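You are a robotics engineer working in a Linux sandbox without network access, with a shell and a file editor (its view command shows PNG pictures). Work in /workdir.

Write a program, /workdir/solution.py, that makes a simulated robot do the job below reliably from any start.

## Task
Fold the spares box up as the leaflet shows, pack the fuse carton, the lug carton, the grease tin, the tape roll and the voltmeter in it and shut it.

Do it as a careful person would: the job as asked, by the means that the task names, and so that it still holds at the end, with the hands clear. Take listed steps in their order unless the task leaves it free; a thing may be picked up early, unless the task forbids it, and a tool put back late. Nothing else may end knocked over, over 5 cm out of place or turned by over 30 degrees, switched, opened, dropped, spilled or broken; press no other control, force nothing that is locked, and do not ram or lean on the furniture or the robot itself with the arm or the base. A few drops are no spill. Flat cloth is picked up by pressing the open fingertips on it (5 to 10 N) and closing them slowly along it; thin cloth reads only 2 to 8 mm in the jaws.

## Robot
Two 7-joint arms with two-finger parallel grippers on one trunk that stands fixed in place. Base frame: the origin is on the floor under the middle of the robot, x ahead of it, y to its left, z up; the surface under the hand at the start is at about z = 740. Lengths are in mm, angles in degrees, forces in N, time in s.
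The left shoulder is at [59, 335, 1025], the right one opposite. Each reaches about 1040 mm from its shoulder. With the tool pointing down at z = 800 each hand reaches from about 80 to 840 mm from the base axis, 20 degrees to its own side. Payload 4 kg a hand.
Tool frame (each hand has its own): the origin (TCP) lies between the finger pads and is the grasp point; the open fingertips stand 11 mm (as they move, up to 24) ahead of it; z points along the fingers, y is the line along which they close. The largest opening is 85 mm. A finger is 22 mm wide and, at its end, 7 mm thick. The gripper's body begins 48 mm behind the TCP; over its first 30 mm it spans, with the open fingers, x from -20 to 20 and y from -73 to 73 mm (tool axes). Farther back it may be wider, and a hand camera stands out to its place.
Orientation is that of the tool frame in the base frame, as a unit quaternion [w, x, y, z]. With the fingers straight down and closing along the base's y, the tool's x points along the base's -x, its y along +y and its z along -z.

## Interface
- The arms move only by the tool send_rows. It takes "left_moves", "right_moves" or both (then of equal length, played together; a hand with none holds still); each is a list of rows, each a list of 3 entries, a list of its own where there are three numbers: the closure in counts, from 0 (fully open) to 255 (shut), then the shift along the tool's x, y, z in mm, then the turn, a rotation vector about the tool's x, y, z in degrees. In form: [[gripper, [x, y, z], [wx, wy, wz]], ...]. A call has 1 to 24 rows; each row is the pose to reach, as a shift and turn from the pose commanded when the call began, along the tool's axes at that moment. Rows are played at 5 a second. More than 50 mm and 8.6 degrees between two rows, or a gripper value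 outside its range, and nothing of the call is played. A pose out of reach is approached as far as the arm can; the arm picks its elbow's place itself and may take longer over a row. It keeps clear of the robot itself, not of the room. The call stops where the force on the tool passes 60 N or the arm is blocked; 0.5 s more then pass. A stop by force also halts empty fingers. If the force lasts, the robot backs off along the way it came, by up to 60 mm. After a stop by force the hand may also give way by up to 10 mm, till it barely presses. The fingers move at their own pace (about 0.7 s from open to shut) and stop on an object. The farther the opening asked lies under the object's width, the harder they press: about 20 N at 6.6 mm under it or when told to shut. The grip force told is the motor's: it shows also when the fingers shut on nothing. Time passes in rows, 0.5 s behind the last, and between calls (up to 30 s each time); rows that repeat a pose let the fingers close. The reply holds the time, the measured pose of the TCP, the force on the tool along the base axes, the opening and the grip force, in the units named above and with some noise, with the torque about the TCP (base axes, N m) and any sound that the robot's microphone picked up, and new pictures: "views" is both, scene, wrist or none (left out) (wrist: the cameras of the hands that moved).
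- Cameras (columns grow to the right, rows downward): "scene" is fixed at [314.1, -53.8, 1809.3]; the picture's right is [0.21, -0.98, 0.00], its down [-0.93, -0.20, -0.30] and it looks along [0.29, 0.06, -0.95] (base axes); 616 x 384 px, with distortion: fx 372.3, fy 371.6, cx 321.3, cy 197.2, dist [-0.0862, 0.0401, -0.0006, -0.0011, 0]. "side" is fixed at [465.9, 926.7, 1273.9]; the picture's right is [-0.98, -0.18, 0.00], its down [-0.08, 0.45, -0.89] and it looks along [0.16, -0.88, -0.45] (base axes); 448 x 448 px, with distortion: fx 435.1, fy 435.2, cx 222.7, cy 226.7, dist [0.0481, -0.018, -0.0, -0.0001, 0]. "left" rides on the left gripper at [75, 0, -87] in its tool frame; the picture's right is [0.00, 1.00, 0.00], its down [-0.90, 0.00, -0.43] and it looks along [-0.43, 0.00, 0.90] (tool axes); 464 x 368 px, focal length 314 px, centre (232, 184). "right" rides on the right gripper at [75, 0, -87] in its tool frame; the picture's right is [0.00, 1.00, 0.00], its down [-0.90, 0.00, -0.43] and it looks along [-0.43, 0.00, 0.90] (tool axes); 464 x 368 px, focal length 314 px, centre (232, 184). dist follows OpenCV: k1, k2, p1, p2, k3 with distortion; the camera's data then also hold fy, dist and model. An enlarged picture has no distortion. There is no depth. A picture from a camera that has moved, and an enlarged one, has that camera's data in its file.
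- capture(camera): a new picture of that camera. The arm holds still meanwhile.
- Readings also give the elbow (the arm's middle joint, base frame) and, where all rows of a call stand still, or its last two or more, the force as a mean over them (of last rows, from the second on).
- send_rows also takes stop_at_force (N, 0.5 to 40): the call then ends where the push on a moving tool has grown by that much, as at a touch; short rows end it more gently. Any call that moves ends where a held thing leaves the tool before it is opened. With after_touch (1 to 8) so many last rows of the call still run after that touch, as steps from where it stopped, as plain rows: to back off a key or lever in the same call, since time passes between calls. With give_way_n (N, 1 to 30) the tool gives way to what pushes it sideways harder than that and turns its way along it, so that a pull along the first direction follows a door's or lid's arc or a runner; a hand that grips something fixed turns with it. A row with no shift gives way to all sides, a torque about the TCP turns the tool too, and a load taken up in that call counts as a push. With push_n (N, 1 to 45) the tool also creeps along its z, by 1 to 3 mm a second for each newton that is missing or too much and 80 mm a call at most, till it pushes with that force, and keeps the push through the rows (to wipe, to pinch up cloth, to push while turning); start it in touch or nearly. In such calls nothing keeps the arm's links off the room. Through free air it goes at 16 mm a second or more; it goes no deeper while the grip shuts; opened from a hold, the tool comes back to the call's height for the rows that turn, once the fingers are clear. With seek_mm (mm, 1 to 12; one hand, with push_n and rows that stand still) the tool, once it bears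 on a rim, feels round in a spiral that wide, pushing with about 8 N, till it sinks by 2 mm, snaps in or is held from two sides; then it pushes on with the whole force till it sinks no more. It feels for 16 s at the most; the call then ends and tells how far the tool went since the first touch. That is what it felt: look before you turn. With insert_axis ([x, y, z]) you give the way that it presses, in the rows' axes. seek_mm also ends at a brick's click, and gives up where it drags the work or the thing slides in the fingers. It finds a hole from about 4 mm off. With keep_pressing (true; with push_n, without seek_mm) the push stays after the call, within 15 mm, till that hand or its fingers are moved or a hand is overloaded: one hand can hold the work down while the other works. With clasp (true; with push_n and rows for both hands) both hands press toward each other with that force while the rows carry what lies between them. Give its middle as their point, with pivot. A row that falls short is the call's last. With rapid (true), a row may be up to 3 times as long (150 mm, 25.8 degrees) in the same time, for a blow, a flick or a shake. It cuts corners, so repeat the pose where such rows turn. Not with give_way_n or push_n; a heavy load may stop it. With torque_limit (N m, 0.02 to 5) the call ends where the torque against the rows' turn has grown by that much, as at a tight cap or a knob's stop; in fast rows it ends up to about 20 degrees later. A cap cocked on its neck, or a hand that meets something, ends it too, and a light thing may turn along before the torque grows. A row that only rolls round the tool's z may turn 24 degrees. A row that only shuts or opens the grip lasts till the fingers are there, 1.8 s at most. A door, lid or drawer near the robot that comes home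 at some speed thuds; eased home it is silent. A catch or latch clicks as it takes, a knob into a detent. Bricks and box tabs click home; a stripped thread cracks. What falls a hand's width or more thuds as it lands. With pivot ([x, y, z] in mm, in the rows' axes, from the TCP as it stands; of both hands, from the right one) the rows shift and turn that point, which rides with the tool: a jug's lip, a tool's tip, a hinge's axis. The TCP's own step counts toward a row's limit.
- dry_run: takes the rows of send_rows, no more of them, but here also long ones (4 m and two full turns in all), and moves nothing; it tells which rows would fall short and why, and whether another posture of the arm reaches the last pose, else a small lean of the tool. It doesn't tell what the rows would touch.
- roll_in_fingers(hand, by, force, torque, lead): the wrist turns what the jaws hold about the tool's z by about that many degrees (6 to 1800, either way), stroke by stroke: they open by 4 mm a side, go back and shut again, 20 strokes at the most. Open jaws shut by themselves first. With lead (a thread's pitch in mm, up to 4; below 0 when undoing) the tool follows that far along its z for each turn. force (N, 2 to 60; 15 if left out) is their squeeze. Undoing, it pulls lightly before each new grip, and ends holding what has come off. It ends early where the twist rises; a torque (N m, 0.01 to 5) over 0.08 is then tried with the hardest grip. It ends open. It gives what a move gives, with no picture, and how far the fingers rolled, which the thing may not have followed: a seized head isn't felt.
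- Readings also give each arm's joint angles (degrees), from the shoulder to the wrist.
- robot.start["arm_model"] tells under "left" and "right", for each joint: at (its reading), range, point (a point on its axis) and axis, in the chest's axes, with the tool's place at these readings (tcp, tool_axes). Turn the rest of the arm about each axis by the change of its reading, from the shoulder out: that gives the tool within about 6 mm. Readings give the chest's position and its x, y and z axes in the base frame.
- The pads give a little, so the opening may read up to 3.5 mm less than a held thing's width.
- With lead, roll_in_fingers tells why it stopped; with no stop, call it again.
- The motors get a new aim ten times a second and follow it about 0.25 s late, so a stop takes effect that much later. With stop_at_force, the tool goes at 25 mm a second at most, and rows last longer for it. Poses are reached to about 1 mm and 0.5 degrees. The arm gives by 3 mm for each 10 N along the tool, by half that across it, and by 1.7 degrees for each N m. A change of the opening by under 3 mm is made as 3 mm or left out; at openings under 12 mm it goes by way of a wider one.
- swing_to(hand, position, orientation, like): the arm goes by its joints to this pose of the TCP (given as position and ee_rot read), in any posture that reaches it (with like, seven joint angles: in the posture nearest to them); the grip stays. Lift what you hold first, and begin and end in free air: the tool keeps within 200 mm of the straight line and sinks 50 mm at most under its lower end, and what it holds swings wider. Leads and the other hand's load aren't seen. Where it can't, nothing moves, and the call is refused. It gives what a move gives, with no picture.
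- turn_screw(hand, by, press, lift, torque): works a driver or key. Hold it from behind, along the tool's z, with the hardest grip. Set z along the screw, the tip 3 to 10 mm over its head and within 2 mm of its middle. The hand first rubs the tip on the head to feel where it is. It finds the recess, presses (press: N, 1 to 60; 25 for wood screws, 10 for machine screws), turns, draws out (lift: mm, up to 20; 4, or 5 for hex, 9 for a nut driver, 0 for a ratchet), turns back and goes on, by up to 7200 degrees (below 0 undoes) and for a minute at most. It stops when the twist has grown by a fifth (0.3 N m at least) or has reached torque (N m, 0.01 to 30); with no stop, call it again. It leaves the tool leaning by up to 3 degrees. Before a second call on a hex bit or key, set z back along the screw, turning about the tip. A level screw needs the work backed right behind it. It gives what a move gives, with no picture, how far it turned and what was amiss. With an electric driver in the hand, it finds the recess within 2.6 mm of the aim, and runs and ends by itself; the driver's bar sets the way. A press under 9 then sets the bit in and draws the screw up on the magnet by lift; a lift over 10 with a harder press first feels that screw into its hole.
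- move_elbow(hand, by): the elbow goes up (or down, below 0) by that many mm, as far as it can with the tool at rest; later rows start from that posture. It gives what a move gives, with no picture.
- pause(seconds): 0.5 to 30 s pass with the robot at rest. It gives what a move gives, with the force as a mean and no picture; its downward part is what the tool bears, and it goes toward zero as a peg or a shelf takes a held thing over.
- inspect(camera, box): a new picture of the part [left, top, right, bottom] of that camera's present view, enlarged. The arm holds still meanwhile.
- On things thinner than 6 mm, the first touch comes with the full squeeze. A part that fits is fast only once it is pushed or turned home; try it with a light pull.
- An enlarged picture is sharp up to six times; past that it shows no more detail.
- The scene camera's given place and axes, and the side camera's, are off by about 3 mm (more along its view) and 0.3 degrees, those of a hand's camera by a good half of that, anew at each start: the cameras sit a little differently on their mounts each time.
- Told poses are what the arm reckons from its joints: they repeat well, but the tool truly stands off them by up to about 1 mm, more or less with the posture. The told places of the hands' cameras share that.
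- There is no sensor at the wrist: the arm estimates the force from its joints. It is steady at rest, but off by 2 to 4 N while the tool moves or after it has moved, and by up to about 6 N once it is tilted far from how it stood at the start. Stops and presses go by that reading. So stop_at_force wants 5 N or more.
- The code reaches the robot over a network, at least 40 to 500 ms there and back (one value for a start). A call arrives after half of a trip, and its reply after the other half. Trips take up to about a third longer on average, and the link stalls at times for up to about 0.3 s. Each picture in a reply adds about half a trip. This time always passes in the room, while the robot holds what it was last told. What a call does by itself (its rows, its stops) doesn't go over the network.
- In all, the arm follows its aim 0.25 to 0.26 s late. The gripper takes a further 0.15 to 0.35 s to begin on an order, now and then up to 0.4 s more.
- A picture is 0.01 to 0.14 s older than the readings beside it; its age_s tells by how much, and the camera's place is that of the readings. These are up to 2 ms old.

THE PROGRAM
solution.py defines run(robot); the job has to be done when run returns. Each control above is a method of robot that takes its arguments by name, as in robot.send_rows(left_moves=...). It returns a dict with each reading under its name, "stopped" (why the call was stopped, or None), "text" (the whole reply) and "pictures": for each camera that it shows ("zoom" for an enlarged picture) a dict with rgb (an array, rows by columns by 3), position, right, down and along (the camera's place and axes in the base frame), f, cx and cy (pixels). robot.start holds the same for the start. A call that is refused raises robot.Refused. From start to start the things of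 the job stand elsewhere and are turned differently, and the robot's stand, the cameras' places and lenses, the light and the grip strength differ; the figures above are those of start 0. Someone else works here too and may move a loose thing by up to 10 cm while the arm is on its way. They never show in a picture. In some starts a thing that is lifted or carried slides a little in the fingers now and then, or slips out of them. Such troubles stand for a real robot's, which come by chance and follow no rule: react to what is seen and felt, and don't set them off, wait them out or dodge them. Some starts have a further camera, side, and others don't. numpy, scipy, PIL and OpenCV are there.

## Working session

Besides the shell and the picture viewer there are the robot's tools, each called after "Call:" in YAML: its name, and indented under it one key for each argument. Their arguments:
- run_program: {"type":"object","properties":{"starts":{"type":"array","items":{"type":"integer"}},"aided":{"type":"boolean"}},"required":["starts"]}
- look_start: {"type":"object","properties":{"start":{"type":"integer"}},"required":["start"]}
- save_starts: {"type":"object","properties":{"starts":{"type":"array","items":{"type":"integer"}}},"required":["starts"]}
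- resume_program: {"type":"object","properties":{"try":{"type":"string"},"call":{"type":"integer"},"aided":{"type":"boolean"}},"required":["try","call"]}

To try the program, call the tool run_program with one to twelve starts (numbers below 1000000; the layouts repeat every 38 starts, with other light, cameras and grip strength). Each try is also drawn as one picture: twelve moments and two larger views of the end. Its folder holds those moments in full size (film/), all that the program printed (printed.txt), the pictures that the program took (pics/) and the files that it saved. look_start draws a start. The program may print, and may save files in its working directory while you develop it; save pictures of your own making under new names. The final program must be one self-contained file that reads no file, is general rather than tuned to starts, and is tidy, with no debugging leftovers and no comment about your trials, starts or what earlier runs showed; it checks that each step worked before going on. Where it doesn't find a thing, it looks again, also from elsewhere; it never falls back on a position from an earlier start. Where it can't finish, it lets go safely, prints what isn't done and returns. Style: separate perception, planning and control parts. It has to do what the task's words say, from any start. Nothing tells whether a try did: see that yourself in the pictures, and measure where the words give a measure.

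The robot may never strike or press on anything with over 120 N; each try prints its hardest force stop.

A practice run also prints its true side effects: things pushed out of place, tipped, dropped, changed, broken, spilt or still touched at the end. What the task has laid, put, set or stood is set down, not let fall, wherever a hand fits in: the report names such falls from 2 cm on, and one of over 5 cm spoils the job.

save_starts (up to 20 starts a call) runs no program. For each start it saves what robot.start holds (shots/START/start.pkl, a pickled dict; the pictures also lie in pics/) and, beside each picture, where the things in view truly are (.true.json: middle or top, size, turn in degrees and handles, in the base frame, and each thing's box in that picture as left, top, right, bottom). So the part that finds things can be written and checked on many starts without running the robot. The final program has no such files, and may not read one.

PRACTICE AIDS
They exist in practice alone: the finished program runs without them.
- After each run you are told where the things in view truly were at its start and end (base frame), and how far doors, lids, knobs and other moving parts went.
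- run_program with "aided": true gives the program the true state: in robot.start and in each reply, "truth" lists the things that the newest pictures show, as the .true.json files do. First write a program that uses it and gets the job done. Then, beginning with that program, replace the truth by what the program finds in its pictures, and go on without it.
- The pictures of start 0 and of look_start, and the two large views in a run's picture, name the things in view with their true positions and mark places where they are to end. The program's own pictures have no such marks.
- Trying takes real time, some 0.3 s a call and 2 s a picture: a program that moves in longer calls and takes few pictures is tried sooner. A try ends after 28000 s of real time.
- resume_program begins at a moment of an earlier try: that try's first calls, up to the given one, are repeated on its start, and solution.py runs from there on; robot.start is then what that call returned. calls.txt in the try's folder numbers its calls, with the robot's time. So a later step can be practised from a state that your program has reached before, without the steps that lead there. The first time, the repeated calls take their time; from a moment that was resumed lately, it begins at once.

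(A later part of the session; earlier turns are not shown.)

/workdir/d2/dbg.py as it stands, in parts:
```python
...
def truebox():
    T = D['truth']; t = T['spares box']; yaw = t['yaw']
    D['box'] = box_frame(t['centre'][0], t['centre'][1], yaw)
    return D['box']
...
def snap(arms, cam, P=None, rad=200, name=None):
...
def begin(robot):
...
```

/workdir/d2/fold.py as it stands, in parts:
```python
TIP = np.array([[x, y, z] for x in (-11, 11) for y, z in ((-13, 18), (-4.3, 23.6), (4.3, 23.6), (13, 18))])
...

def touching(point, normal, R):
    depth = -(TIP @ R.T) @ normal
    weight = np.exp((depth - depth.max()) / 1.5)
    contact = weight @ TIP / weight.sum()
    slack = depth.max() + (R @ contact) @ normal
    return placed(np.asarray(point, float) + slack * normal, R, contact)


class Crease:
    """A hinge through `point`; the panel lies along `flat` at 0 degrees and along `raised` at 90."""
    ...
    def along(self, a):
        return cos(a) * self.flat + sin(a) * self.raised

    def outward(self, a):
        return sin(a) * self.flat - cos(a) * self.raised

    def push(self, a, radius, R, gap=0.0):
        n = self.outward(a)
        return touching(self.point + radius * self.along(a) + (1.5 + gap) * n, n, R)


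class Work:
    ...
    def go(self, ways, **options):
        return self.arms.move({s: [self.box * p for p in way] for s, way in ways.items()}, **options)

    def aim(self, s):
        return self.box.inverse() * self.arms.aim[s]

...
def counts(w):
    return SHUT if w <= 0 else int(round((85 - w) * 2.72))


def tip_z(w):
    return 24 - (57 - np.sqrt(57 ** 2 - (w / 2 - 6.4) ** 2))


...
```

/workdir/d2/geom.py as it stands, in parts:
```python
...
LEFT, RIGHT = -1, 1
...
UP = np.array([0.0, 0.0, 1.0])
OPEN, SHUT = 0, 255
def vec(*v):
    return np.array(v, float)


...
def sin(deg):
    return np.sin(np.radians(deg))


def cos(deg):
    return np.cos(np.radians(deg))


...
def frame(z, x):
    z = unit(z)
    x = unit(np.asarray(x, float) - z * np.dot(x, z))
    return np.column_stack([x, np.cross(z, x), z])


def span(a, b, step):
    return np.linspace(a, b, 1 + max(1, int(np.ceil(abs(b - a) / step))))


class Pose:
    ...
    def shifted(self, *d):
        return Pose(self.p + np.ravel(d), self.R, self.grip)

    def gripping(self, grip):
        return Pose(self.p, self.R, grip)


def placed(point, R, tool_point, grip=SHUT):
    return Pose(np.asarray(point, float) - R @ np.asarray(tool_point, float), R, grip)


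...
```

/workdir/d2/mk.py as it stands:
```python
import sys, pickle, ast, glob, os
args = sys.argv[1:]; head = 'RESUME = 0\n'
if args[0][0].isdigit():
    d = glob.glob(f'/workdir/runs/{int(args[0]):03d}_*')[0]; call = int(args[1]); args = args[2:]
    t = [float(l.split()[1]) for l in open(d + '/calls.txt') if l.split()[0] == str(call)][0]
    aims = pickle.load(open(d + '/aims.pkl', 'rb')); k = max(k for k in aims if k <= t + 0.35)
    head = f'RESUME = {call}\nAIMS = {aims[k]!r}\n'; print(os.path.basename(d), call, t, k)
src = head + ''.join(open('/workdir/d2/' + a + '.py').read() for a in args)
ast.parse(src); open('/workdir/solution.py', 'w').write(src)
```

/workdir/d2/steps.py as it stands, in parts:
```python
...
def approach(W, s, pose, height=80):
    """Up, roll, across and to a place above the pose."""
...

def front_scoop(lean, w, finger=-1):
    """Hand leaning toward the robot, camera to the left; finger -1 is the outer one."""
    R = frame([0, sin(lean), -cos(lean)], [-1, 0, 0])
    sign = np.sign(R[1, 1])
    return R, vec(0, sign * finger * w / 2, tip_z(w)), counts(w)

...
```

View /workdir/runs/018_start4/all.png

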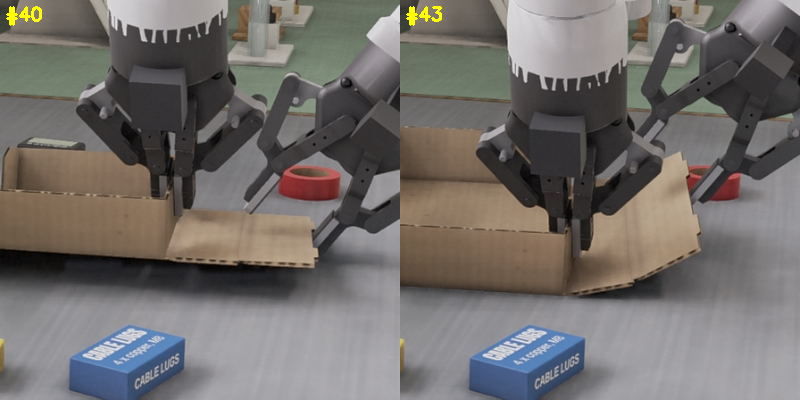

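```bash
cd /workdir/d2 && python - <<'EOF'
s=open('fold.py').read()
s=s.replace("(85 - w) * 2.72","(85 - w) * 3")
s=s.replace('''def touching(point, normal, R):
    depth = -(TIP @ R.T) @ normal
    weight = np.exp((depth - depth.max()) / 1.5)
    contact = weight @ TIP / weight.sum()
    slack = depth.max() + (R @ contact) @ normal
    return placed(np.asarray(point, float) + slack * normal, R, contact)
''','''def finger(w, side):
    z = tip_z(w)
    return np.array([[x, side * (w / 2 + y), z - dz] for x in (-11, 11) for y, dz in ((0, 0), (4.3, 0), (13, 5.6))])


def touching(point, normal, R, tip=TIP, grip=SHUT):
    depth = -(tip @ R.T) @ normal
    weight = np.exp((depth - depth.max()) / 1.5)
    contact = weight @ tip / weight.sum()
    slack = depth.max() + (R @ contact) @ normal
    return placed(np.asarray(point, float) + slack * normal, R, contact, grip)
''')
s=s.replace('''    def push(self, a, radius, R, gap=0.0):
        n = self.outward(a)
        return touching(self.point + radius * self.along(a) + (1.5 + gap) * n, n, R)''','''    def push(self, a, radius, R, gap=0.0, tip=TIP, grip=SHUT):
        n = self.outward(a)
        return touching(self.point + radius * self.along(a) + (1.5 + gap) * n, n, R, tip, grip)''')
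open('fold.py','w').write(s)
s=open('steps.py').read()
s=s[:s.index('def front_scoop')]
s+='''
def front_wall(W):
    arms = W.arms
    Rp = frame([0, -sin(15), -cos(15)], [0, 1, 0])
    at = lambda z, g, dx=0: placed([-101.5 + dx, 22, z], Rp, [0, 0, 23.6], g)
    X, w = -66, 32
    lean = lambda a: frame([0, sin(a), -cos(a)], [1, 0, 0])
    inner = int(np.sign(lean(0)[1, 1]))
    L = dict(tip=finger(w, inner), grip=counts(w))
    T = vec(0, -inner * w / 2, tip_z(w))
    wait = placed([X, -235, 8], lean(30), T, counts(w))
    W.go({RIGHT: approach(W, RIGHT, wait) + [wait], LEFT: approach(W, LEFT, at(10, counts(50), -3))})
    W.go({LEFT: [at(40, counts(50), -3), at(10, counts(50), -1)]})
    W.go({LEFT: [at(10, SHUT)]})
    W.go({LEFT: [at(10 + 203 * sin(a), SHUT, 203 * (1 - cos(a))) for a in (2, 5, 9, 13, 15)]})
    W.go({RIGHT: [placed([X, -200, 8], lean(30), T, counts(w)), placed([X, -184, 8], lean(30), T, counts(w))]})
    snap(arms, 'side', [0, -80, 40], 150)
    front = Crease([X, -74, 1.5], [0, -1, 0], UP)
    W.go({LEFT: [at(10 + 203 * sin(a), SHUT, 203 * (1 - cos(a))) for a in (12, 8, 4, 1)] + [at(3, SHUT), at(-4, SHUT)]})
    way = [front.push(a, 76, lean(30), **L) for a in span(30, 90, 8)]
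    W.go({RIGHT: way})
    snap(arms, 'side', [0, -80, 40], 150)
    def rolled(a):
        top = Crease([X, -74, 46.8], [0, -1, 0], UP)
        wall = Crease(top.point + 6.6 * top.along(90 + a / 2), [0, -1, 0], UP)
        return wall.push(90 + a, 26, lean(np.interp(a, [0, 90], [30, 20])), **L)
    W.go({RIGHT: [rolled(a) for a in span(0, 90, 10)]})
    snap(arms, 'side', [0, -80, 40], 150)
    W.go({RIGHT: [placed([X, -76, z], lean(a), T, counts(w)) for z, a in ((38, 16), (33, 12), (27, 8), (21, 4), (15, 1), (9, 0), (6, 0))]})
    snap(arms, 'side', [0, -80, 40], 150)
    for v in (24, 16, 0):
        W.go({RIGHT: [placed([X, -76, 7], lean(0), [0, -inner * max(v, 10) / 2, tip_z(v)], counts(v))]})
        print(arms.reply['text'])
    snap(arms, 'side', [0, -80, 40], 150)
    W.go({RIGHT: [W.aim(RIGHT).gripping(counts(30))]})
    W.go({RIGHT: [W.aim(RIGHT).shifted(0, 0, 100)]})
    snap(arms, 'side', [0, -80, 40], 150)

'''
open('steps.py','w').write(s)
EOF
cat > e1.py <<'EOF'
def run(robot):
    arms, B = begin(robot); W = Work(arms, B)
    front_wall(W)
EOF
python mk.py 18 34 geom ctrl dbg fold steps e1
```

```text
018_start4 34 117.8 117.8
```

Call:
resume_program:
  try: "018_start4"
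  call: 34
  aided: true

```text
start 4: the program ran to its end; ended at 148 s after 22 calls; force stops 0; side effects: spares left side is still touched; picture: runs/019_start4/film.png
truly, at the start (base frame, mm): spares box middle [493.0, 21.0, 741.0], turned -90.0 degrees; fuse carton middle [525.0, 308.0, 749.0], turned -176.0 degrees; spares box inside top [495.0, 21.0, 743.0], turned -90.0 degrees; lug carton middle [421.0, 280.0, 750.0], turned -108.0 degrees; grease tin middle [612.0, 256.0, 749.0], turned -145.0 degrees; tape roll middle [348.0, -203.0, 749.0], turned 59.0 degrees; voltmeter middle [588.0, -239.0, 750.0], turned 173.0 degrees; spares box right side middle [493.0, -103.0, 741.0], turned to 0.0 degrees (shut 90.0, open 0.0); spares box right back ear middle [589.0, -103.0, 741.0], turned to 0.0 degrees (shut 90.0, open 0.0); spares box right front ear middle [394.0, -102.0, 741.0], turned to -0.0 degrees (shut 90.0, open 0.0); spares box back wall middle [590.0, 21.0, 741.0], turned to -0.0 degrees (shut 90.0, open 0.0); spares box right lid wing middle [684.0, -93.0, 741.0], turned to 0.0 degrees (shut 90.0, open 0.0); spares box front wall middle [397.0, 22.0, 741.0], turned to -0.0 degrees (shut 90.0, open 0.0); spares box lid middle [682.0, 21.0, 741.0], turned to 0.0 degrees (shut 90.0, open 0.0); spares box wall top middle [371.0, 22.0, 741.0], turned to -0.0 degrees (shut 90.0, open 0.0); spares box inner wall middle [345.0, 22.0, 741.0], turned to 0.0 degrees (shut 90.0, open 0.0)
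truly, at the end (base frame, mm): spares box middle [500.0, 19.0, 742.0], turned -90.0 degrees; fuse carton middle [525.0, 308.0, 749.0], turned -176.0 degrees; spares box inside top [502.0, 19.0, 743.0], turned -90.0 degrees; lug carton middle [421.0, 280.0, 750.0], turned -108.0 degrees; grease tin middle [612.0, 256.0, 749.0], turned -145.0 degrees; tape roll middle [348.0, -203.0, 749.0], turned 59.0 degrees; voltmeter middle [588.0, -239.0, 750.0], turned 173.0 degrees; spares box left side middle [500.0, 121.0, 765.0], turned to 89.8 degrees (shut 90.0, open 0.0); spares box left back ear middle [572.0, 96.0, 764.0], turned to 87.1 degrees (shut 90.0, open 0.0); spares box left front ear middle [428.0, 92.0, 765.0], turned to 87.2 degrees (shut 90.0, open 0.0); spares box inner wall middle [404.0, 19.0, 805.0], turned to -0.0 degrees (shut 90.0, open 0.0); spares box wall top middle [398.0, 19.0, 781.0], turned to 52.9 degrees (shut 90.0, open 0.0); spares box back wall middle [597.0, 20.0, 741.0], turned to 0.4 degrees (shut 90.0, open 0.0); spares box front wall middle [411.0, 19.0, 760.0], turned to 50.3 degrees (shut 90.0, open 0.0); spares box left lid wing middle [691.0, 134.0, 742.0], turned to 1.3 degrees (shut 90.0, open 0.0); spares box right front ear middle [428.0, -56.0, 767.0], turned to 87.2 degrees (shut 90.0, open 0.0)
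truly, parts that move: spares box right side turns from 90 (shut) to 0 (open) degrees: 0 at the start, 0 to 147.2 on the way, 78.6 at the end; spares box right back ear turns from 90 (shut) to 0 (open) degrees: 0 at the start, -29.7 to 152.7 on the way, 89 at the end; spares box right front ear turns from 90 (shut) to 0 (open) degrees: -0 at the start, -29.8 to 151.3 on the way, 87.2 at the end; spares box back wall turns from 90 (shut) to 0 (open) degrees: -0 at the start, -0.3 to 12.4 on the way, 0.4 at the end; spares box right lid wing turns from 90 (shut) to 0 (open) degrees: 0 at the start, 0 to 1.4 on the way, 1.4 at the end; spares box front wall turns from 90 (shut) to 0 (open) degrees: -0 at the start, -1 to 91.1 on the way, 50.3 at the end; spares box lid turns from 90 (shut) to 0 (open) degrees: 0 at the start, -0.1 to 0 on the way, -0.1 at the end; spares box wall top turns from 90 (shut) to 0 (open) degrees: -0 at the start, -0.4 to 97.2 on the way, 52.9 at the end
, 0.708, -0.707, 0.0]
right_contact_force: [-0.7, 2.6, 7.4]
right_wrist_torque: [0.03, 0.38, 0.29]
right_opening: 35.2
right_finger_force: 19.4
right_joint angles: [28.6, 57.1, -38.2, 80.0, -141.2, -56.0, 14.3]
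right_elbow: [371.0, -168.1, 1257.1]
right joints allow a turn about the tool's z of: [210.0, -180.0]
chest position: [-0.6, 0.2, 1024.8]
chest axes: [[1.0, 0.0, 0.0006], [0.0, 1.0, 0.0], [-0.0006, 0.0, 1.0]]
#51 143s R(-69,-64,13) F(-3,2,7) op35 lfe=90 ls=90 lbe=87 wt=97 fw=88 iw=8 rfe=90 B500,19,741/-89/0 
time_s: 142.8
left_position: [527.4, 120.9, 772.7]
left_ee_rot: [0.001, 0.992, 0.003, -0.128]
left_contact_force: [1.6, 3.9, 24.8]
left_wrist_torque: [-0.27, 0.72, 0.27]
left_opening: 3.3
left_finger_force: 35.1
left_joint angles: [5.9, 58.4, -30.0, 74.3, 20.5, 66.7, -36.8]
left_elbow: [416.0, 299.1, 1248.1]
right_position: [432.2, 89.7, 776.1]
right_ee_rot: [-0.003, 0.708, -0.706, 0.002]
right_contact_force: [1.9, 3.3, 6.7]
right_wrist_torque: [-0.13, 0.18, 0.27]
right_opening: 35.2
right_finger_force: 19.8
right_joint angles: [28.8, 56.9, -38.1, 80.3, -141.0, -55.8, 14.0]
right_elbow: [369.9, -167.1, 1257.9]
right joints allow a turn about the tool's z of: [210.0, -180.0]
chest position: [-0.6, 0.2, 1024.8]
chest axes: [[1.0, 0.0, 0.0005], [0.0, 1.0, 0.0], [-0.0005, 0.0, 1.0]]
#52 144s R(-68,-66,13) F(-4,4,7) op35 lfe=89 ls=90 lbe=87 wt=97 fw=87 iw=9 rfe=89 B500,19,741/-89/0 
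time_s: 143.7
left_position: [527.4, 120.9, 772.7]
left_ee_rot: [0.001, 0.992, 0.003, -0.127]
left_contact_force: [0.9, 3.2, 22.1]
left_wrist_torque: [-0.29, 0.17, 0.39]
left_opening: 3.3
left_finger_force: 35.6
left_joint angles: [5.9, 58.4, -30.0, 74.3, 20.5, 66.6, -36.8]
left_elbow: [416.0, 299.1, 1248.1]
right_position: [430.1, 89.4, 776.5]
right_ee_rot: [0.005, -0.707, 0.707, -0.003]
right_contact_force: [3.6, 3.6, 7.1]
right_wrist_torque: [-0.3, 0.11, 0.11]
right_opening: 35.2
right_finger_force: 18.8
right_joint angles: [28.8, 56.7, -38.0, 80.8, -141.0, -55.4, 13.5]
right_elbow: [368.9, -167.1, 1259.1]
right joints allow a turn about the tool's z of: [210.0, -180.0]
chest position: [-0.5, 0.2, 1024.8]
chest axes: [[1.0, 0.0, 0.0005], [0.0, 1.0, 0.0], [-0.0005, 0.0, 1.0]]
#54 146s R(-68,-64,16) F(1,-2,4) op35 lfe=90 ls=90 lbe=87 wt=92 fw=89 iw=6 rfe=90 B500,19,741/-90/0 stopped in row 1 (right hand): the held thing left the tool; the commanded pose is now the measured 
#55 148s R(-68,-64,114) F(-0,-0,0) op30 ls=90 lbe=87 lfe=87 wt=53 fw=50 rfe=87 B500,19,742/-90/0
```

View /workdir/runs/019_start4/all.png

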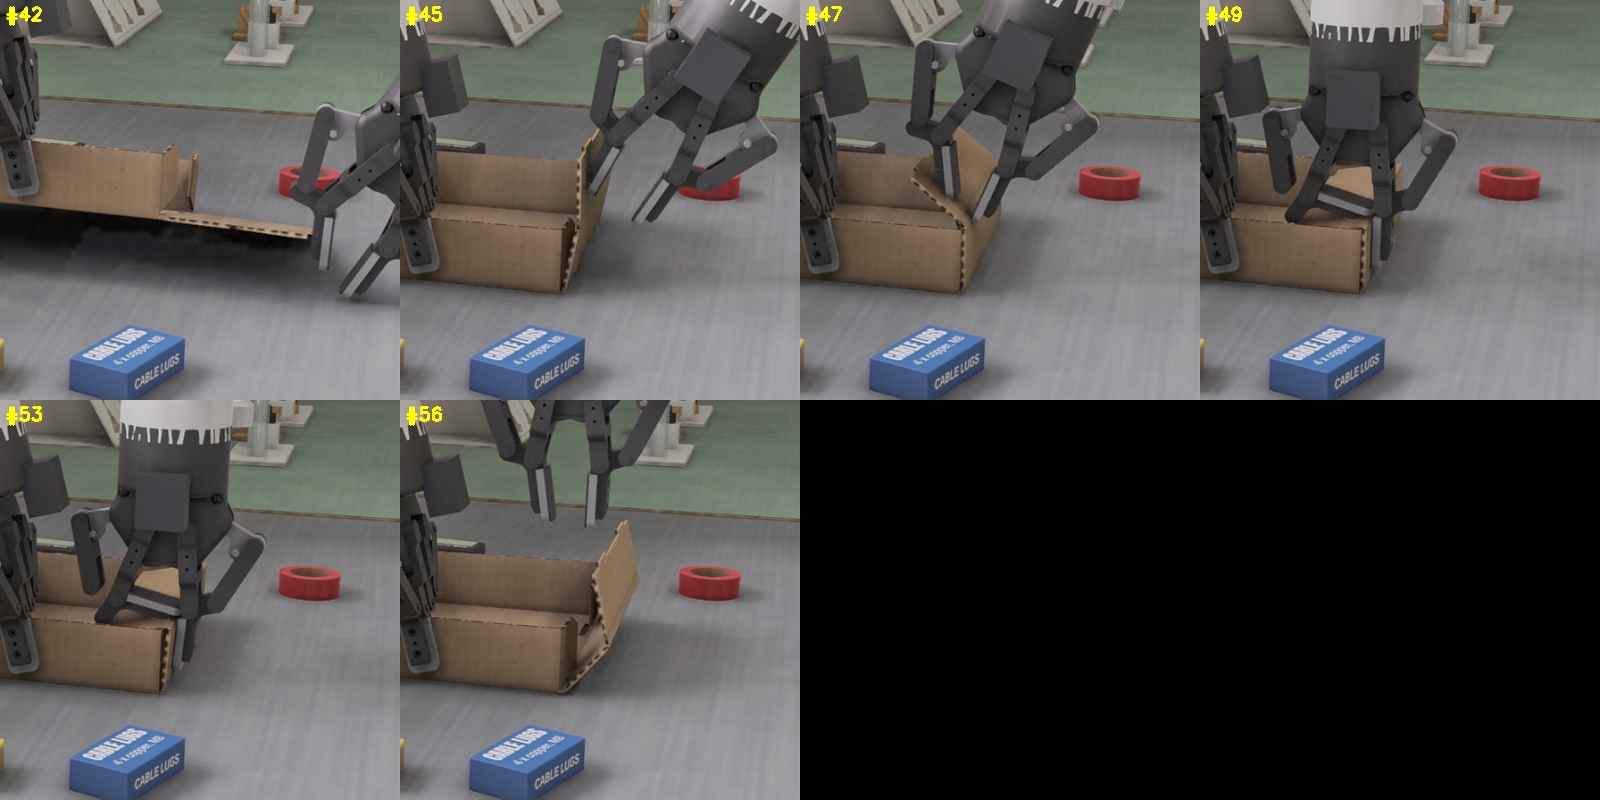

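```bash
cd /workdir; grep '^#' runs/019_start4/printed.txt
```

```text
#36 123s R(-66,-221,15) F(-0,-0,1) op32 L(-105,22,81) F(0,1,-1) op50 ls=77 lbe=87 lfe=87 rbe=89 B496,21,741/-90/0 
#37 124s L(-102,22,10) F(-2,1,-1) op50 ls=77 lbe=87 lfe=87 rbe=89 B496,21,741/-90/0 
#38 126s L(-102,22,10) F(-2,3,-0) op3 ls=90 lbe=87 lfe=87 rbe=89 B496,21,742/-90/0 
#39 128s L(-94,22,63) F(-1,1,-1) op3 ls=77 lbe=87 lfe=87 rbe=89 B496,16,771/-90/13 
#40 129s R(-67,-175,13) F(0,-10,1) op32 ls=76 lbe=87 lfe=87 rbe=89 B505,18,770/-89/14 
#43 132s L(-100,24,10) F(-4,1,24) op3 ls=90 lbe=87 iw=8 wt=9 lfe=87 fw=16 rbe=89 B500,19,741/-89/0 
#44 134s R(-66,-98,58) F(-1,-4,-0) op32 ls=90 lbe=87 lfe=89 iw=6 wt=7 fw=80 rfe=87 B500,19,741/-89/0 
#46 137s R(-67,-57,53) F(0,-3,10) op34 ls=90 lfe=103 lbe=87 iw=13 wt=38 fw=91 rfe=97 B500,19,741/-89/0 
#48 140s R(-69,-61,14) F(-2,-6,13) op37 lfe=91 ls=90 lbe=87 wt=92 fw=91 iw=8 rfe=95 B500,19,741/-89/0 
#50 142s R(-69,-63,13) F(-3,-1,7) op35 lfe=90 ls=90 lbe=87 wt=96 fw=88 iw=8 rfe=92 B500,19,741/-89/0 
#51 143s R(-69,-64,13) F(-3,2,7) op35 lfe=90 ls=90 lbe=87 wt=97 fw=88 iw=8 rfe=90 B500,19,741/-89/0 
#52 144s R(-68,-66,13) F(-4,4,7) op35 lfe=89 ls=90 lbe=87 wt=97 fw=87 iw=9 rfe=89 B500,19,741/-89/0 
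#54 146s R(-68,-64,16) F(1,-2,4) op35 lfe=90 ls=90 lbe=87 wt=92 fw=89 iw=6 rfe=90 B500,19,741/-90/0 stopped in row 1 (right hand): the held thing left the tool; the commanded pose is now the measured 
#55 148s R(-68,-64,114) F(-0,-0,0) op30 ls=90 lbe=87 lfe=87 wt=53 fw=50 rfe=87 B500,19,742/-90/0 
```

```bash
cd /workdir/d2 && python - <<'EOF'
s=open('steps.py').read()
s=s[:s.index('def front_wall')]
s+='''
FX = -62
def front_lean(a):
    return frame([0, sin(a), -cos(a)], [1, 0, 0])

def front_wall(W):
    arms = W.arms
    Rp = frame([0, -sin(18), -cos(18)], [0, 1, 0])
    at = lambda z, g, dx=0: placed([-101.5 + dx, 32, z], Rp, [0, 0, 23.6], g)
    X, lean = FX, front_lean
    wait = touching([X, -190, 3], UP, lean(35))
    W.go({RIGHT: approach(W, RIGHT, wait) + [wait], LEFT: approach(W, LEFT, at(10, counts(50), -3))})
    W.go({LEFT: [at(40, counts(50), -3), at(10, counts(50), -1)]})
    W.go({LEFT: [at(10, SHUT)]})
    W.go({LEFT: [at(10 + 203 * sin(a), SHUT, 203 * (1 - cos(a))) for a in (2, 5, 9, 12)]})
    W.go({RIGHT: [wait.shifted(0, 15, 0), wait.shifted(0, 28, 0)]})
    front = Crease([X, -74, 1.5], [0, -1, 0], UP)
    W.go({LEFT: [at(10 + 203 * sin(a), SHUT, 203 * (1 - cos(a))) for a in (8, 4, 1)] + [at(3, SHUT), at(-4, SHUT)]})
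    way = [front.push(a, 80, lean(35)) for a in span(16, 90, 9)]
    top = Crease([X, -74, 46.8], [0, -1, 0], UP)
    way += [top.push(90 + a, 42, lean(np.interp(a, [0, 90], [35, 0]))) for a in span(0, 90, 12)]
    wall = Crease([X, -67.4, 46.8], [0, -1, 0], UP)
    W.go({RIGHT: way})
    snap(arms, 'side', [0, -80, 40], 150)
    W.go({RIGHT: [wall.push(180 + a, 35, lean(0)) for a in span(0, 30, 6)]})
    W.go({RIGHT: [wall.push(180 + a, 35, lean(0)) for a in span(36, 54, 6)]})
    snap(arms, 'side', [0, -80, 40], 150)
    arms.wait(2)
    W.go({RIGHT: [wall.push(180 + a, 35, lean(0)) for a in (30, 0)] + [placed([X, y, z], lean(a), [0, 0, 23.6]) for y, z, a in ((-50, 75, 5), (-80, 90, 12), (-110, 95, 20))]})
    snap(arms, 'side', [0, -80, 40], 150)

def lock_wall(W):
    arms = W.arms; X, lean = FX, front_lean
    inner = int(np.sign(lean(0)[1, 1]))
    T = lambda y, z, a, w: placed([X, y, z], lean(a), [0, -inner * max(w, 10) / 2, tip_z(w)], counts(w))
    W.go({RIGHT: [T(-140, 80, 25, 42), T(-135, 60, 25, 42), T(-125, 45, 25, 42)]})
    W.go({RIGHT: [T(-110, 42, 25, 42), T(-95, 42, 25, 42), T(-84, 42, 25, 42), T(-76, 41, 25, 42)]})
    snap(arms, 'side', [0, -80, 40], 150)
    W.go({RIGHT: [T(-75, 36, 22, 42), T(-75, 31, 18, 42), T(-75, 27, 14, 42)]})
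    snap(arms, 'side', [0, -80, 40], 150)
    W.go({RIGHT: [T(-75, 24, 11, 36), T(-75, 20, 7, 31), T(-75, 15, 3, 27), T(-75, 11, 0, 22), T(-75, 9, 0, 16)]})
    snap(arms, 'side', [0, -80, 40], 150)
    W.go({RIGHT: [T(-75.5, 9, 0, 0)] * 2})
    print(arms.reply['text'][-300:])
    snap(arms, 'side', [0, -80, 40], 150)
    W.go({RIGHT: [W.aim(RIGHT).gripping(counts(45))]})
    W.go({RIGHT: [W.aim(RIGHT).shifted(0, 0, 100)]})
    snap(arms, 'side', [0, -80, 40], 150)

'''
open('steps.py','w').write(s)
EOF
cat > e1.py <<'EOF'
def run(robot):
    arms, B = begin(robot); W = Work(arms, B)
    front_wall(W)
    W.box = truebox()
    lock_wall(W)
EOF
python mk.py 18 34 geom ctrl dbg fold steps e1
```

```text
018_start4 34 117.8 117.8
```

Call:
resume_program:
  try: "018_start4"
  call: 34
  aided: true

```text
start 4: the program ran to its end; ended at 158 s after 28 calls; force stops 0; side effects: spares left side is still touched; picture: runs/020_start4/film.png
truly, at the start (base frame, mm): spares box middle [493.0, 21.0, 741.0], turned -90.0 degrees; fuse carton middle [525.0, 308.0, 749.0], turned -176.0 degrees; spares box inside top [495.0, 21.0, 743.0], turned -90.0 degrees; lug carton middle [421.0, 280.0, 750.0], turned -108.0 degrees; grease tin middle [612.0, 256.0, 749.0], turned -145.0 degrees; tape roll middle [348.0, -203.0, 749.0], turned 59.0 degrees; voltmeter middle [588.0, -239.0, 750.0], turned 173.0 degrees; spares box right side middle [493.0, -103.0, 741.0], turned to 0.0 degrees (shut 90.0, open 0.0); spares box right back ear middle [589.0, -103.0, 741.0], turned to 0.0 degrees (shut 90.0, open 0.0); spares box right front ear middle [394.0, -102.0, 741.0], turned to -0.0 degrees (shut 90.0, open 0.0); spares box back wall middle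 [590.0, 21.0, 741.0], turned to -0.0 degrees (shut 90.0, open 0.0); spares box right lid wing middle [684.0, -93.0, 741.0], turned to 0.0 degrees (shut 90.0, open 0.0); spares box front wall middle [397.0, 22.0, 741.0], turned to -0.0 degrees (shut 90.0, open 0.0); spares box lid middle [682.0, 21.0, 741.0], turned to 0.0 degrees (shut 90.0, open 0.0); spares box wall top middle [371.0, 22.0, 741.0], turned to -0.0 degrees (shut 90.0, open 0.0); spares box inner wall middle [345.0, 22.0, 741.0], turned to 0.0 degrees (shut 90.0, open 0.0)
truly, at the end (base frame, mm): spares box middle [499.0, 20.0, 741.0], turned -90.0 degrees; fuse carton middle [525.0, 308.0, 749.0], turned -176.0 degrees; spares box inside top [501.0, 20.0, 743.0], turned -90.0 degrees; lug carton middle [421.0, 280.0, 750.0], turned -108.0 degrees; grease tin middle [612.0, 256.0, 749.0], turned -145.0 degrees; tape roll middle [348.0, -203.0, 749.0], turned 59.0 degrees; voltmeter middle [588.0, -239.0, 750.0], turned 173.0 degrees; spares box left side middle [499.0, 121.0, 764.0], turned to 89.9 degrees (shut 90.0, open 0.0); spares box left back ear middle [571.0, 96.0, 764.0], turned to 87.1 degrees (shut 90.0, open 0.0); spares box inner wall middle [416.0, 20.0, 798.0], turned to 32.8 degrees (shut 90.0, open 0.0); spares box left front ear middle [427.0, 93.0, 764.0], turned to 87.2 degrees (shut 90.0, open 0.0); spares box wall top middle [398.0, 19.0, 780.0], turned to 55.0 degrees (shut 90.0, open 0.0); spares box back wall middle [596.0, 20.0, 741.0], turned to 0.2 degrees (shut 90.0, open 0.0); spares box front wall middle [411.0, 20.0, 759.0], turned to 51.3 degrees (shut 90.0, open 0.0); spares box left lid wing middle [690.0, 135.0, 742.0], turned to 1.3 degrees (shut 90.0, open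 0.0); spares box right back ear middle [571.0, -58.0, 766.0], turned to 88.9 degrees (shut 90.0, open 0.0)
truly, parts that move: spares box right side turns from 90 (shut) to 0 (open) degrees: 0 at the start, 0 to 83.5 on the way, 83.5 at the end; spares box right back ear turns from 90 (shut) to 0 (open) degrees: 0 at the start, 0 to 88.9 on the way, 88.9 at the end; spares box right front ear turns from 90 (shut) to 0 (open) degrees: -0 at the start, -0 to 99 on the way, 87.2 at the end; spares box back wall turns from 90 (shut) to 0 (open) degrees: -0 at the start, -0.6 to 0.2 on the way, 0.2 at the end; spares box right lid wing turns from 90 (shut) to 0 (open) degrees: 0 at the start, 0 to 0 on the way, 0 at the end; spares box front wall turns from 90 (shut) to 0 (open) degrees: -0 at the start, -0 to 91.3 on the way, 51.3 at the end; spares box lid turns from 90 (shut) to 0 (open) degrees: 0 at the start, -0.1 to 0 on the way, -0 at the end; spares box wall top turns from 90 (shut) to 0 (open) degrees: -0 at the start, -0 to 97.5 on the way, 55 at the end
#36 123s R(-62,-181,6) F(0,-2,0) L(-104,32,80) F(-1,2,1) op50 lbe=87 ls=77 lfe=87 rfe=87 B496,20,741/-90/0 
#37 124s L(-102,32,10) F(-3,1,-1) op50 lbe=87 ls=77 lfe=87 rfe=87 B496,20,741/-90/0 
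#38 126s L(-101,32,9) F(-2,2,0) op3 ls=90 lbe=87 lfe=87 rfe=87 B496,21,742/-90/0 
#39 127s L(-97,32,52) F(-3,4,-3) op3 ls=79 lbe=87 lfe=87 rfe=87 B496,18,766/-90/11 
#40 129s R(-62,-158,3) F(0,-11,-0) ls=79 lbe=87 lfe=87 rfe=87 B504,21,765/-89/11 
#41 130s L(-101,34,9) F(-4,-1,22) op3 ls=90 lbe=87 iw=8 wt=9 lfe=87 fw=15 rfe=87 B499,20,741/-89/0 
#42 135s R(-63,-33,53) F(0,-6,7) ls=90 lbe=87 lfe=107 iw=28 wt=58 fw=91 rfe=99 rs=84 B499,20,741/-89/0 
#45 138s R(-63,-27,32) F(-0,-1,7) ls=90 lbe=87 lfe=94 iw=50 wt=68 fw=91 rfe=95 B499,20,741/-89/0 
#46 139s R(-62,-30,17) F(2,0,4) ls=90 lbe=87 lfe=90 iw=48 wt=89 fw=90 rfe=92 B499,20,741/-90/0 
#48 142s ls=90 lfe=90 lbe=87 iw=46 wt=92 fw=88 rfe=90 B499,20,741/-90/0 
#49 144s R(-62,-110,95) F(1,-1,2) ls=90 lbe=87 iw=24 wt=50 lfe=87 fw=51 rfe=87 B499,20,741/-90/0 
#51 146s R(-62,-105,52) F(-0,-2,2) op42 ls=90 lbe=87 lfe=87 iw=26 wt=57 fw=52 rfe=87 B499,20,741/-90/0 
#52 148s R(-63,-57,48) F(-1,-3,2) op43 ls=90 lbe=87 lfe=89 wt=54 iw=26 fw=87 rfe=90 B499,20,741/-90/0 
#54 150s R(-62,-54,32) F(-0,-2,3) op43 lfe=90 ls=90 lbe=87 wt=73 iw=33 fw=90 rfe=95 B499,20,741/-90/0 
#56 152s R(-63,-65,19) F(2,-2,18) op21 lfe=90 ls=90 lbe=87 wt=97 iw=58 fw=90 rfe=91 B499,20,741/-90/0 
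#58 154s R(-63,-66,19) F(3,-1,19) op20 lfe=90 ls=90 lbe=87 wt=96 iw=62 fw=89 rfe=90 B499,20,741/-90/0 
nger_force: 34.8
right_joint angles: [30.2, 54.2, -34.1, 82.3, -144.1, -53.6, 15.5]
right_elbow: [356.0, -164.9, 1274.2]
right joints allow a turn about the tool's z of: [210.0, -180.0]
chest position: [-0.6, -0.1, 1024.8]
chest axes: [[1.0, 0.0, 0.0007], [0.0, 1.0, 0.0002], [-0.0007, -0.0002, 1.0]]
#60 156s R(-62,-66,20) F(2,1,3) op45 lfe=89 ls=90 lbe=87 wt=88 iw=48 fw=87 rfe=89 B499,20,741/-90/0 
#61 158s R(-62,-71,109) F(-0,-1,-0) op45 ls=90 lbe=87 iw=33 lfe=87 wt=55 fw=51 rfe=87 B499,20,741/-90/0
```

View /workdir/runs/020_start4/all.png

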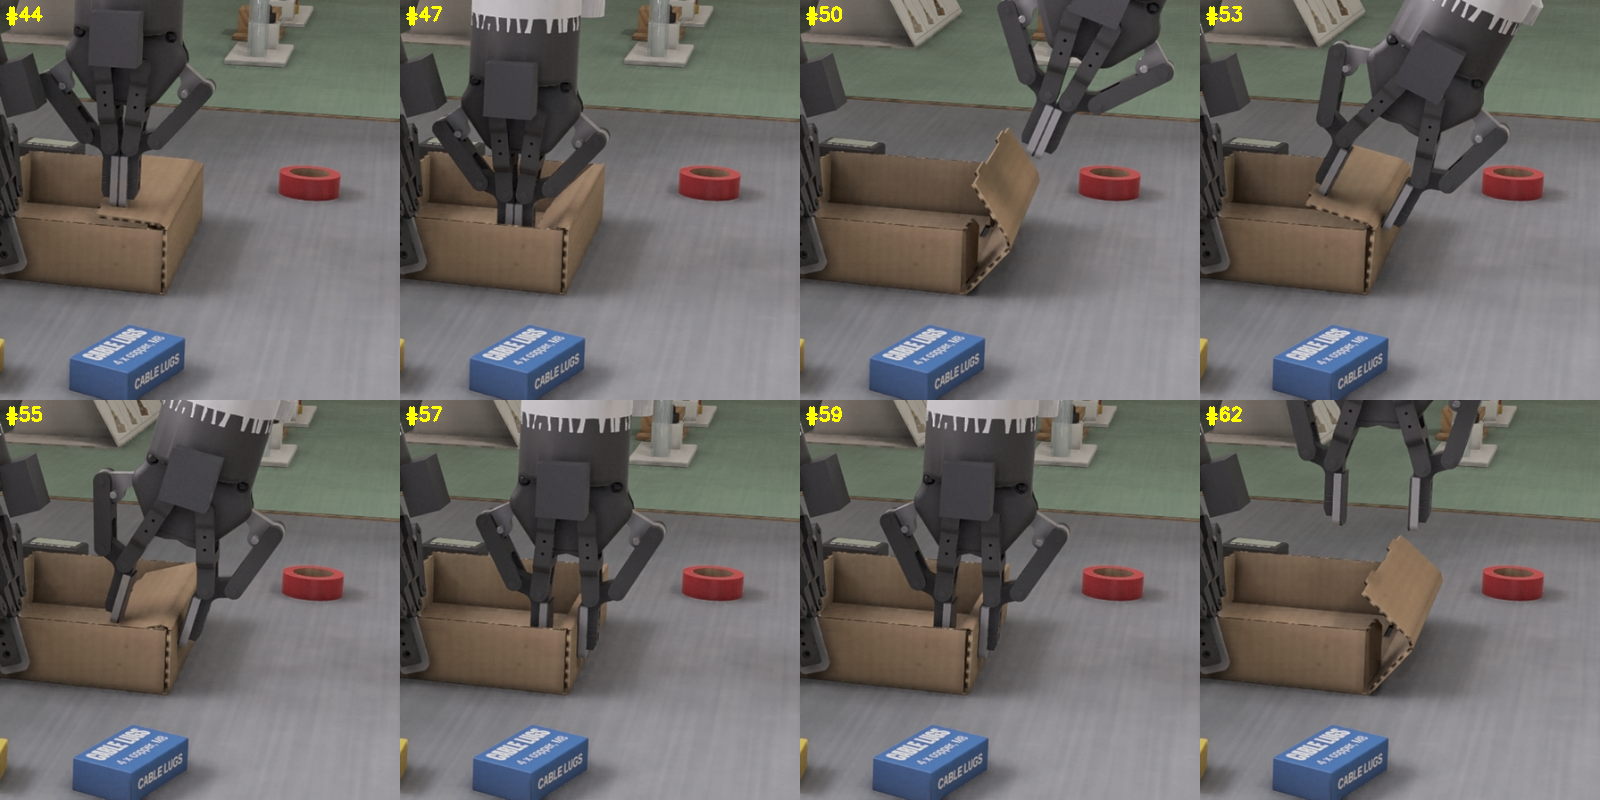

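```bash
cd /workdir; ls; ls d2 runs; cd d2; wc -l *.py; cat geom.py ctrl.py
```

```text
d2
dev
pics
runs
shots
solution.py
start0
tmp
d2:
ctrl.py
dbg.py
e1.py
fold.py
geom.py
mk.py
mk.sh
steps.py

runs:
003_start0
004_start4
005_start4
006_start4
007_start4
008_start4
009_start4
010_start4
011_start4
012_start4
013_start4
014_start4
015_start4
016_start4
017_start4
018_start4
019_start4
020_start4
   60 ctrl.py
   59 dbg.py
    5 e1.py
   70 fold.py
   73 geom.py
    9 mk.py
  119 steps.py
  395 total
import numpy as np
import cv2
from scipy.spatial.transform import Rotation

LEFT, RIGHT = -1, 1
NAME = {LEFT: 'left', RIGHT: 'right'}
TABLE = 740.0
UP = np.array([0.0, 0.0, 1.0])
OPEN, SHUT = 0, 255


def vec(*v):
    return np.array(v, float)


def unit(v):
    v = np.asarray(v, float)
    return v / np.linalg.norm(v)


def sin(deg):
    return np.sin(np.radians(deg))


def cos(deg):
    return np.cos(np.radians(deg))


def turn(axis, deg):
    return Rotation.from_rotvec(unit(axis) * np.radians(deg)).as_matrix()


def rotvec(R):
    return np.degrees(Rotation.from_matrix(R).as_rotvec())


def frame(z, x):
    z = unit(z)
    x = unit(np.asarray(x, float) - z * np.dot(x, z))
    return np.column_stack([x, np.cross(z, x), z])


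def span(a, b, step):
    return np.linspace(a, b, 1 + max(1, int(np.ceil(abs(b - a) / step))))


class Pose:
    def __init__(self, p, R, grip=None):
        self.p, self.R, self.grip = np.asarray(p, float), R, grip

    def __mul__(self, other):
        return Pose(self.p + self.R @ other.p, self.R @ other.R, other.grip)

    def inverse(self):
        return Pose(-self.R.T @ self.p, self.R.T)

    def at(self, point):
        return self.p + np.asarray(point, float) @ self.R.T

    def shifted(self, *d):
        return Pose(self.p + np.ravel(d), self.R, self.grip)

    def gripping(self, grip):
        return Pose(self.p, self.R, grip)


def placed(point, R, tool_point, grip=SHUT):
    return Pose(np.asarray(point, float) - R @ np.asarray(tool_point, float), R, grip)


def box_frame(x, y, yaw):
    return Pose([x, y, TABLE], turn(UP, yaw))


class Arms:
    def __init__(self, robot):
        self.robot = robot
        self.reply = robot.start
        self.aim = {}
        for s in NAME:
            opening = self.opening(s)
            self.aim[s] = self.measured(s).gripping(OPEN if opening > 80 else SHUT if opening < 12 else int((85 - opening) * 2.7))

    def measured(self, s):
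        w, x, y, z = self.reply[NAME[s] + '_ee_rot']
        return Pose(self.reply[NAME[s] + '_position'], Rotation.from_quat([x, y, z, w]).as_matrix())

    def force(self, s):
        return np.array(self.reply[NAME[s] + '_contact_force'], float)

    def opening(self, s):
        return self.reply[NAME[s] + '_opening']

    def joints(self, s):
        return np.array(self.reply[NAME[s] + '_joint angles'], float)

    def rows(self, s, way, mm, deg):
        rows, a = [], self.aim[s]
        for b in way:
            grip = a.grip if b.grip is None else b.grip
            w = rotvec(a.R.T @ b.R)
            shift = np.linalg.norm(b.p - a.p)
            rolls = shift < 0.01 and np.hypot(w[0], w[1]) < 0.01
            n = max(1, int(np.ceil(max(shift / mm, np.linalg.norm(w) / (23 if rolls else deg)) - 1e-6)))
            for k in np.arange(1, n + 1) / n:
                rows.append(Pose(a.p + (b.p - a.p) * k, a.R @ Rotation.from_rotvec(np.radians(w) * k).as_matrix(), grip))
            a = rows[-1]
        return rows

    def move(self, ways, mm=45, deg=8.4, **options):
        rows = {s: self.rows(s, way, mm, deg) for s, way in ways.items()}
        count = max(len(r) for r in rows.values())
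        rows = {s: r + [r[-1]] * (count - len(r)) for s, r in rows.items()}
        for first in range(0, count, 24):
            part = {s: r[first:first + 24] for s, r in rows.items()}
            moves = {}
            for s, poses in part.items():
                back = self.aim[s].inverse()
                steps = [back * pose for pose in poses]
                moves[NAME[s] + '_moves'] = [[int(q.grip), q.p.tolist(), rotvec(q.R).tolist()] for q in steps]
            self.reply = self.robot.send_rows(**moves, **options)
            short = bool(self.reply['stopped']) or 'out of reach' in self.reply['text']
            for s, poses in part.items():
                self.aim[s] = self.measured(s).gripping(poses[-1].grip) if short else poses[-1]
            LOG(self, ways)
            if short:
                return False
        return True

    def wait(self, seconds):
        self.reply = self.robot.pause(seconds=seconds)
        LOG(self, {})
```

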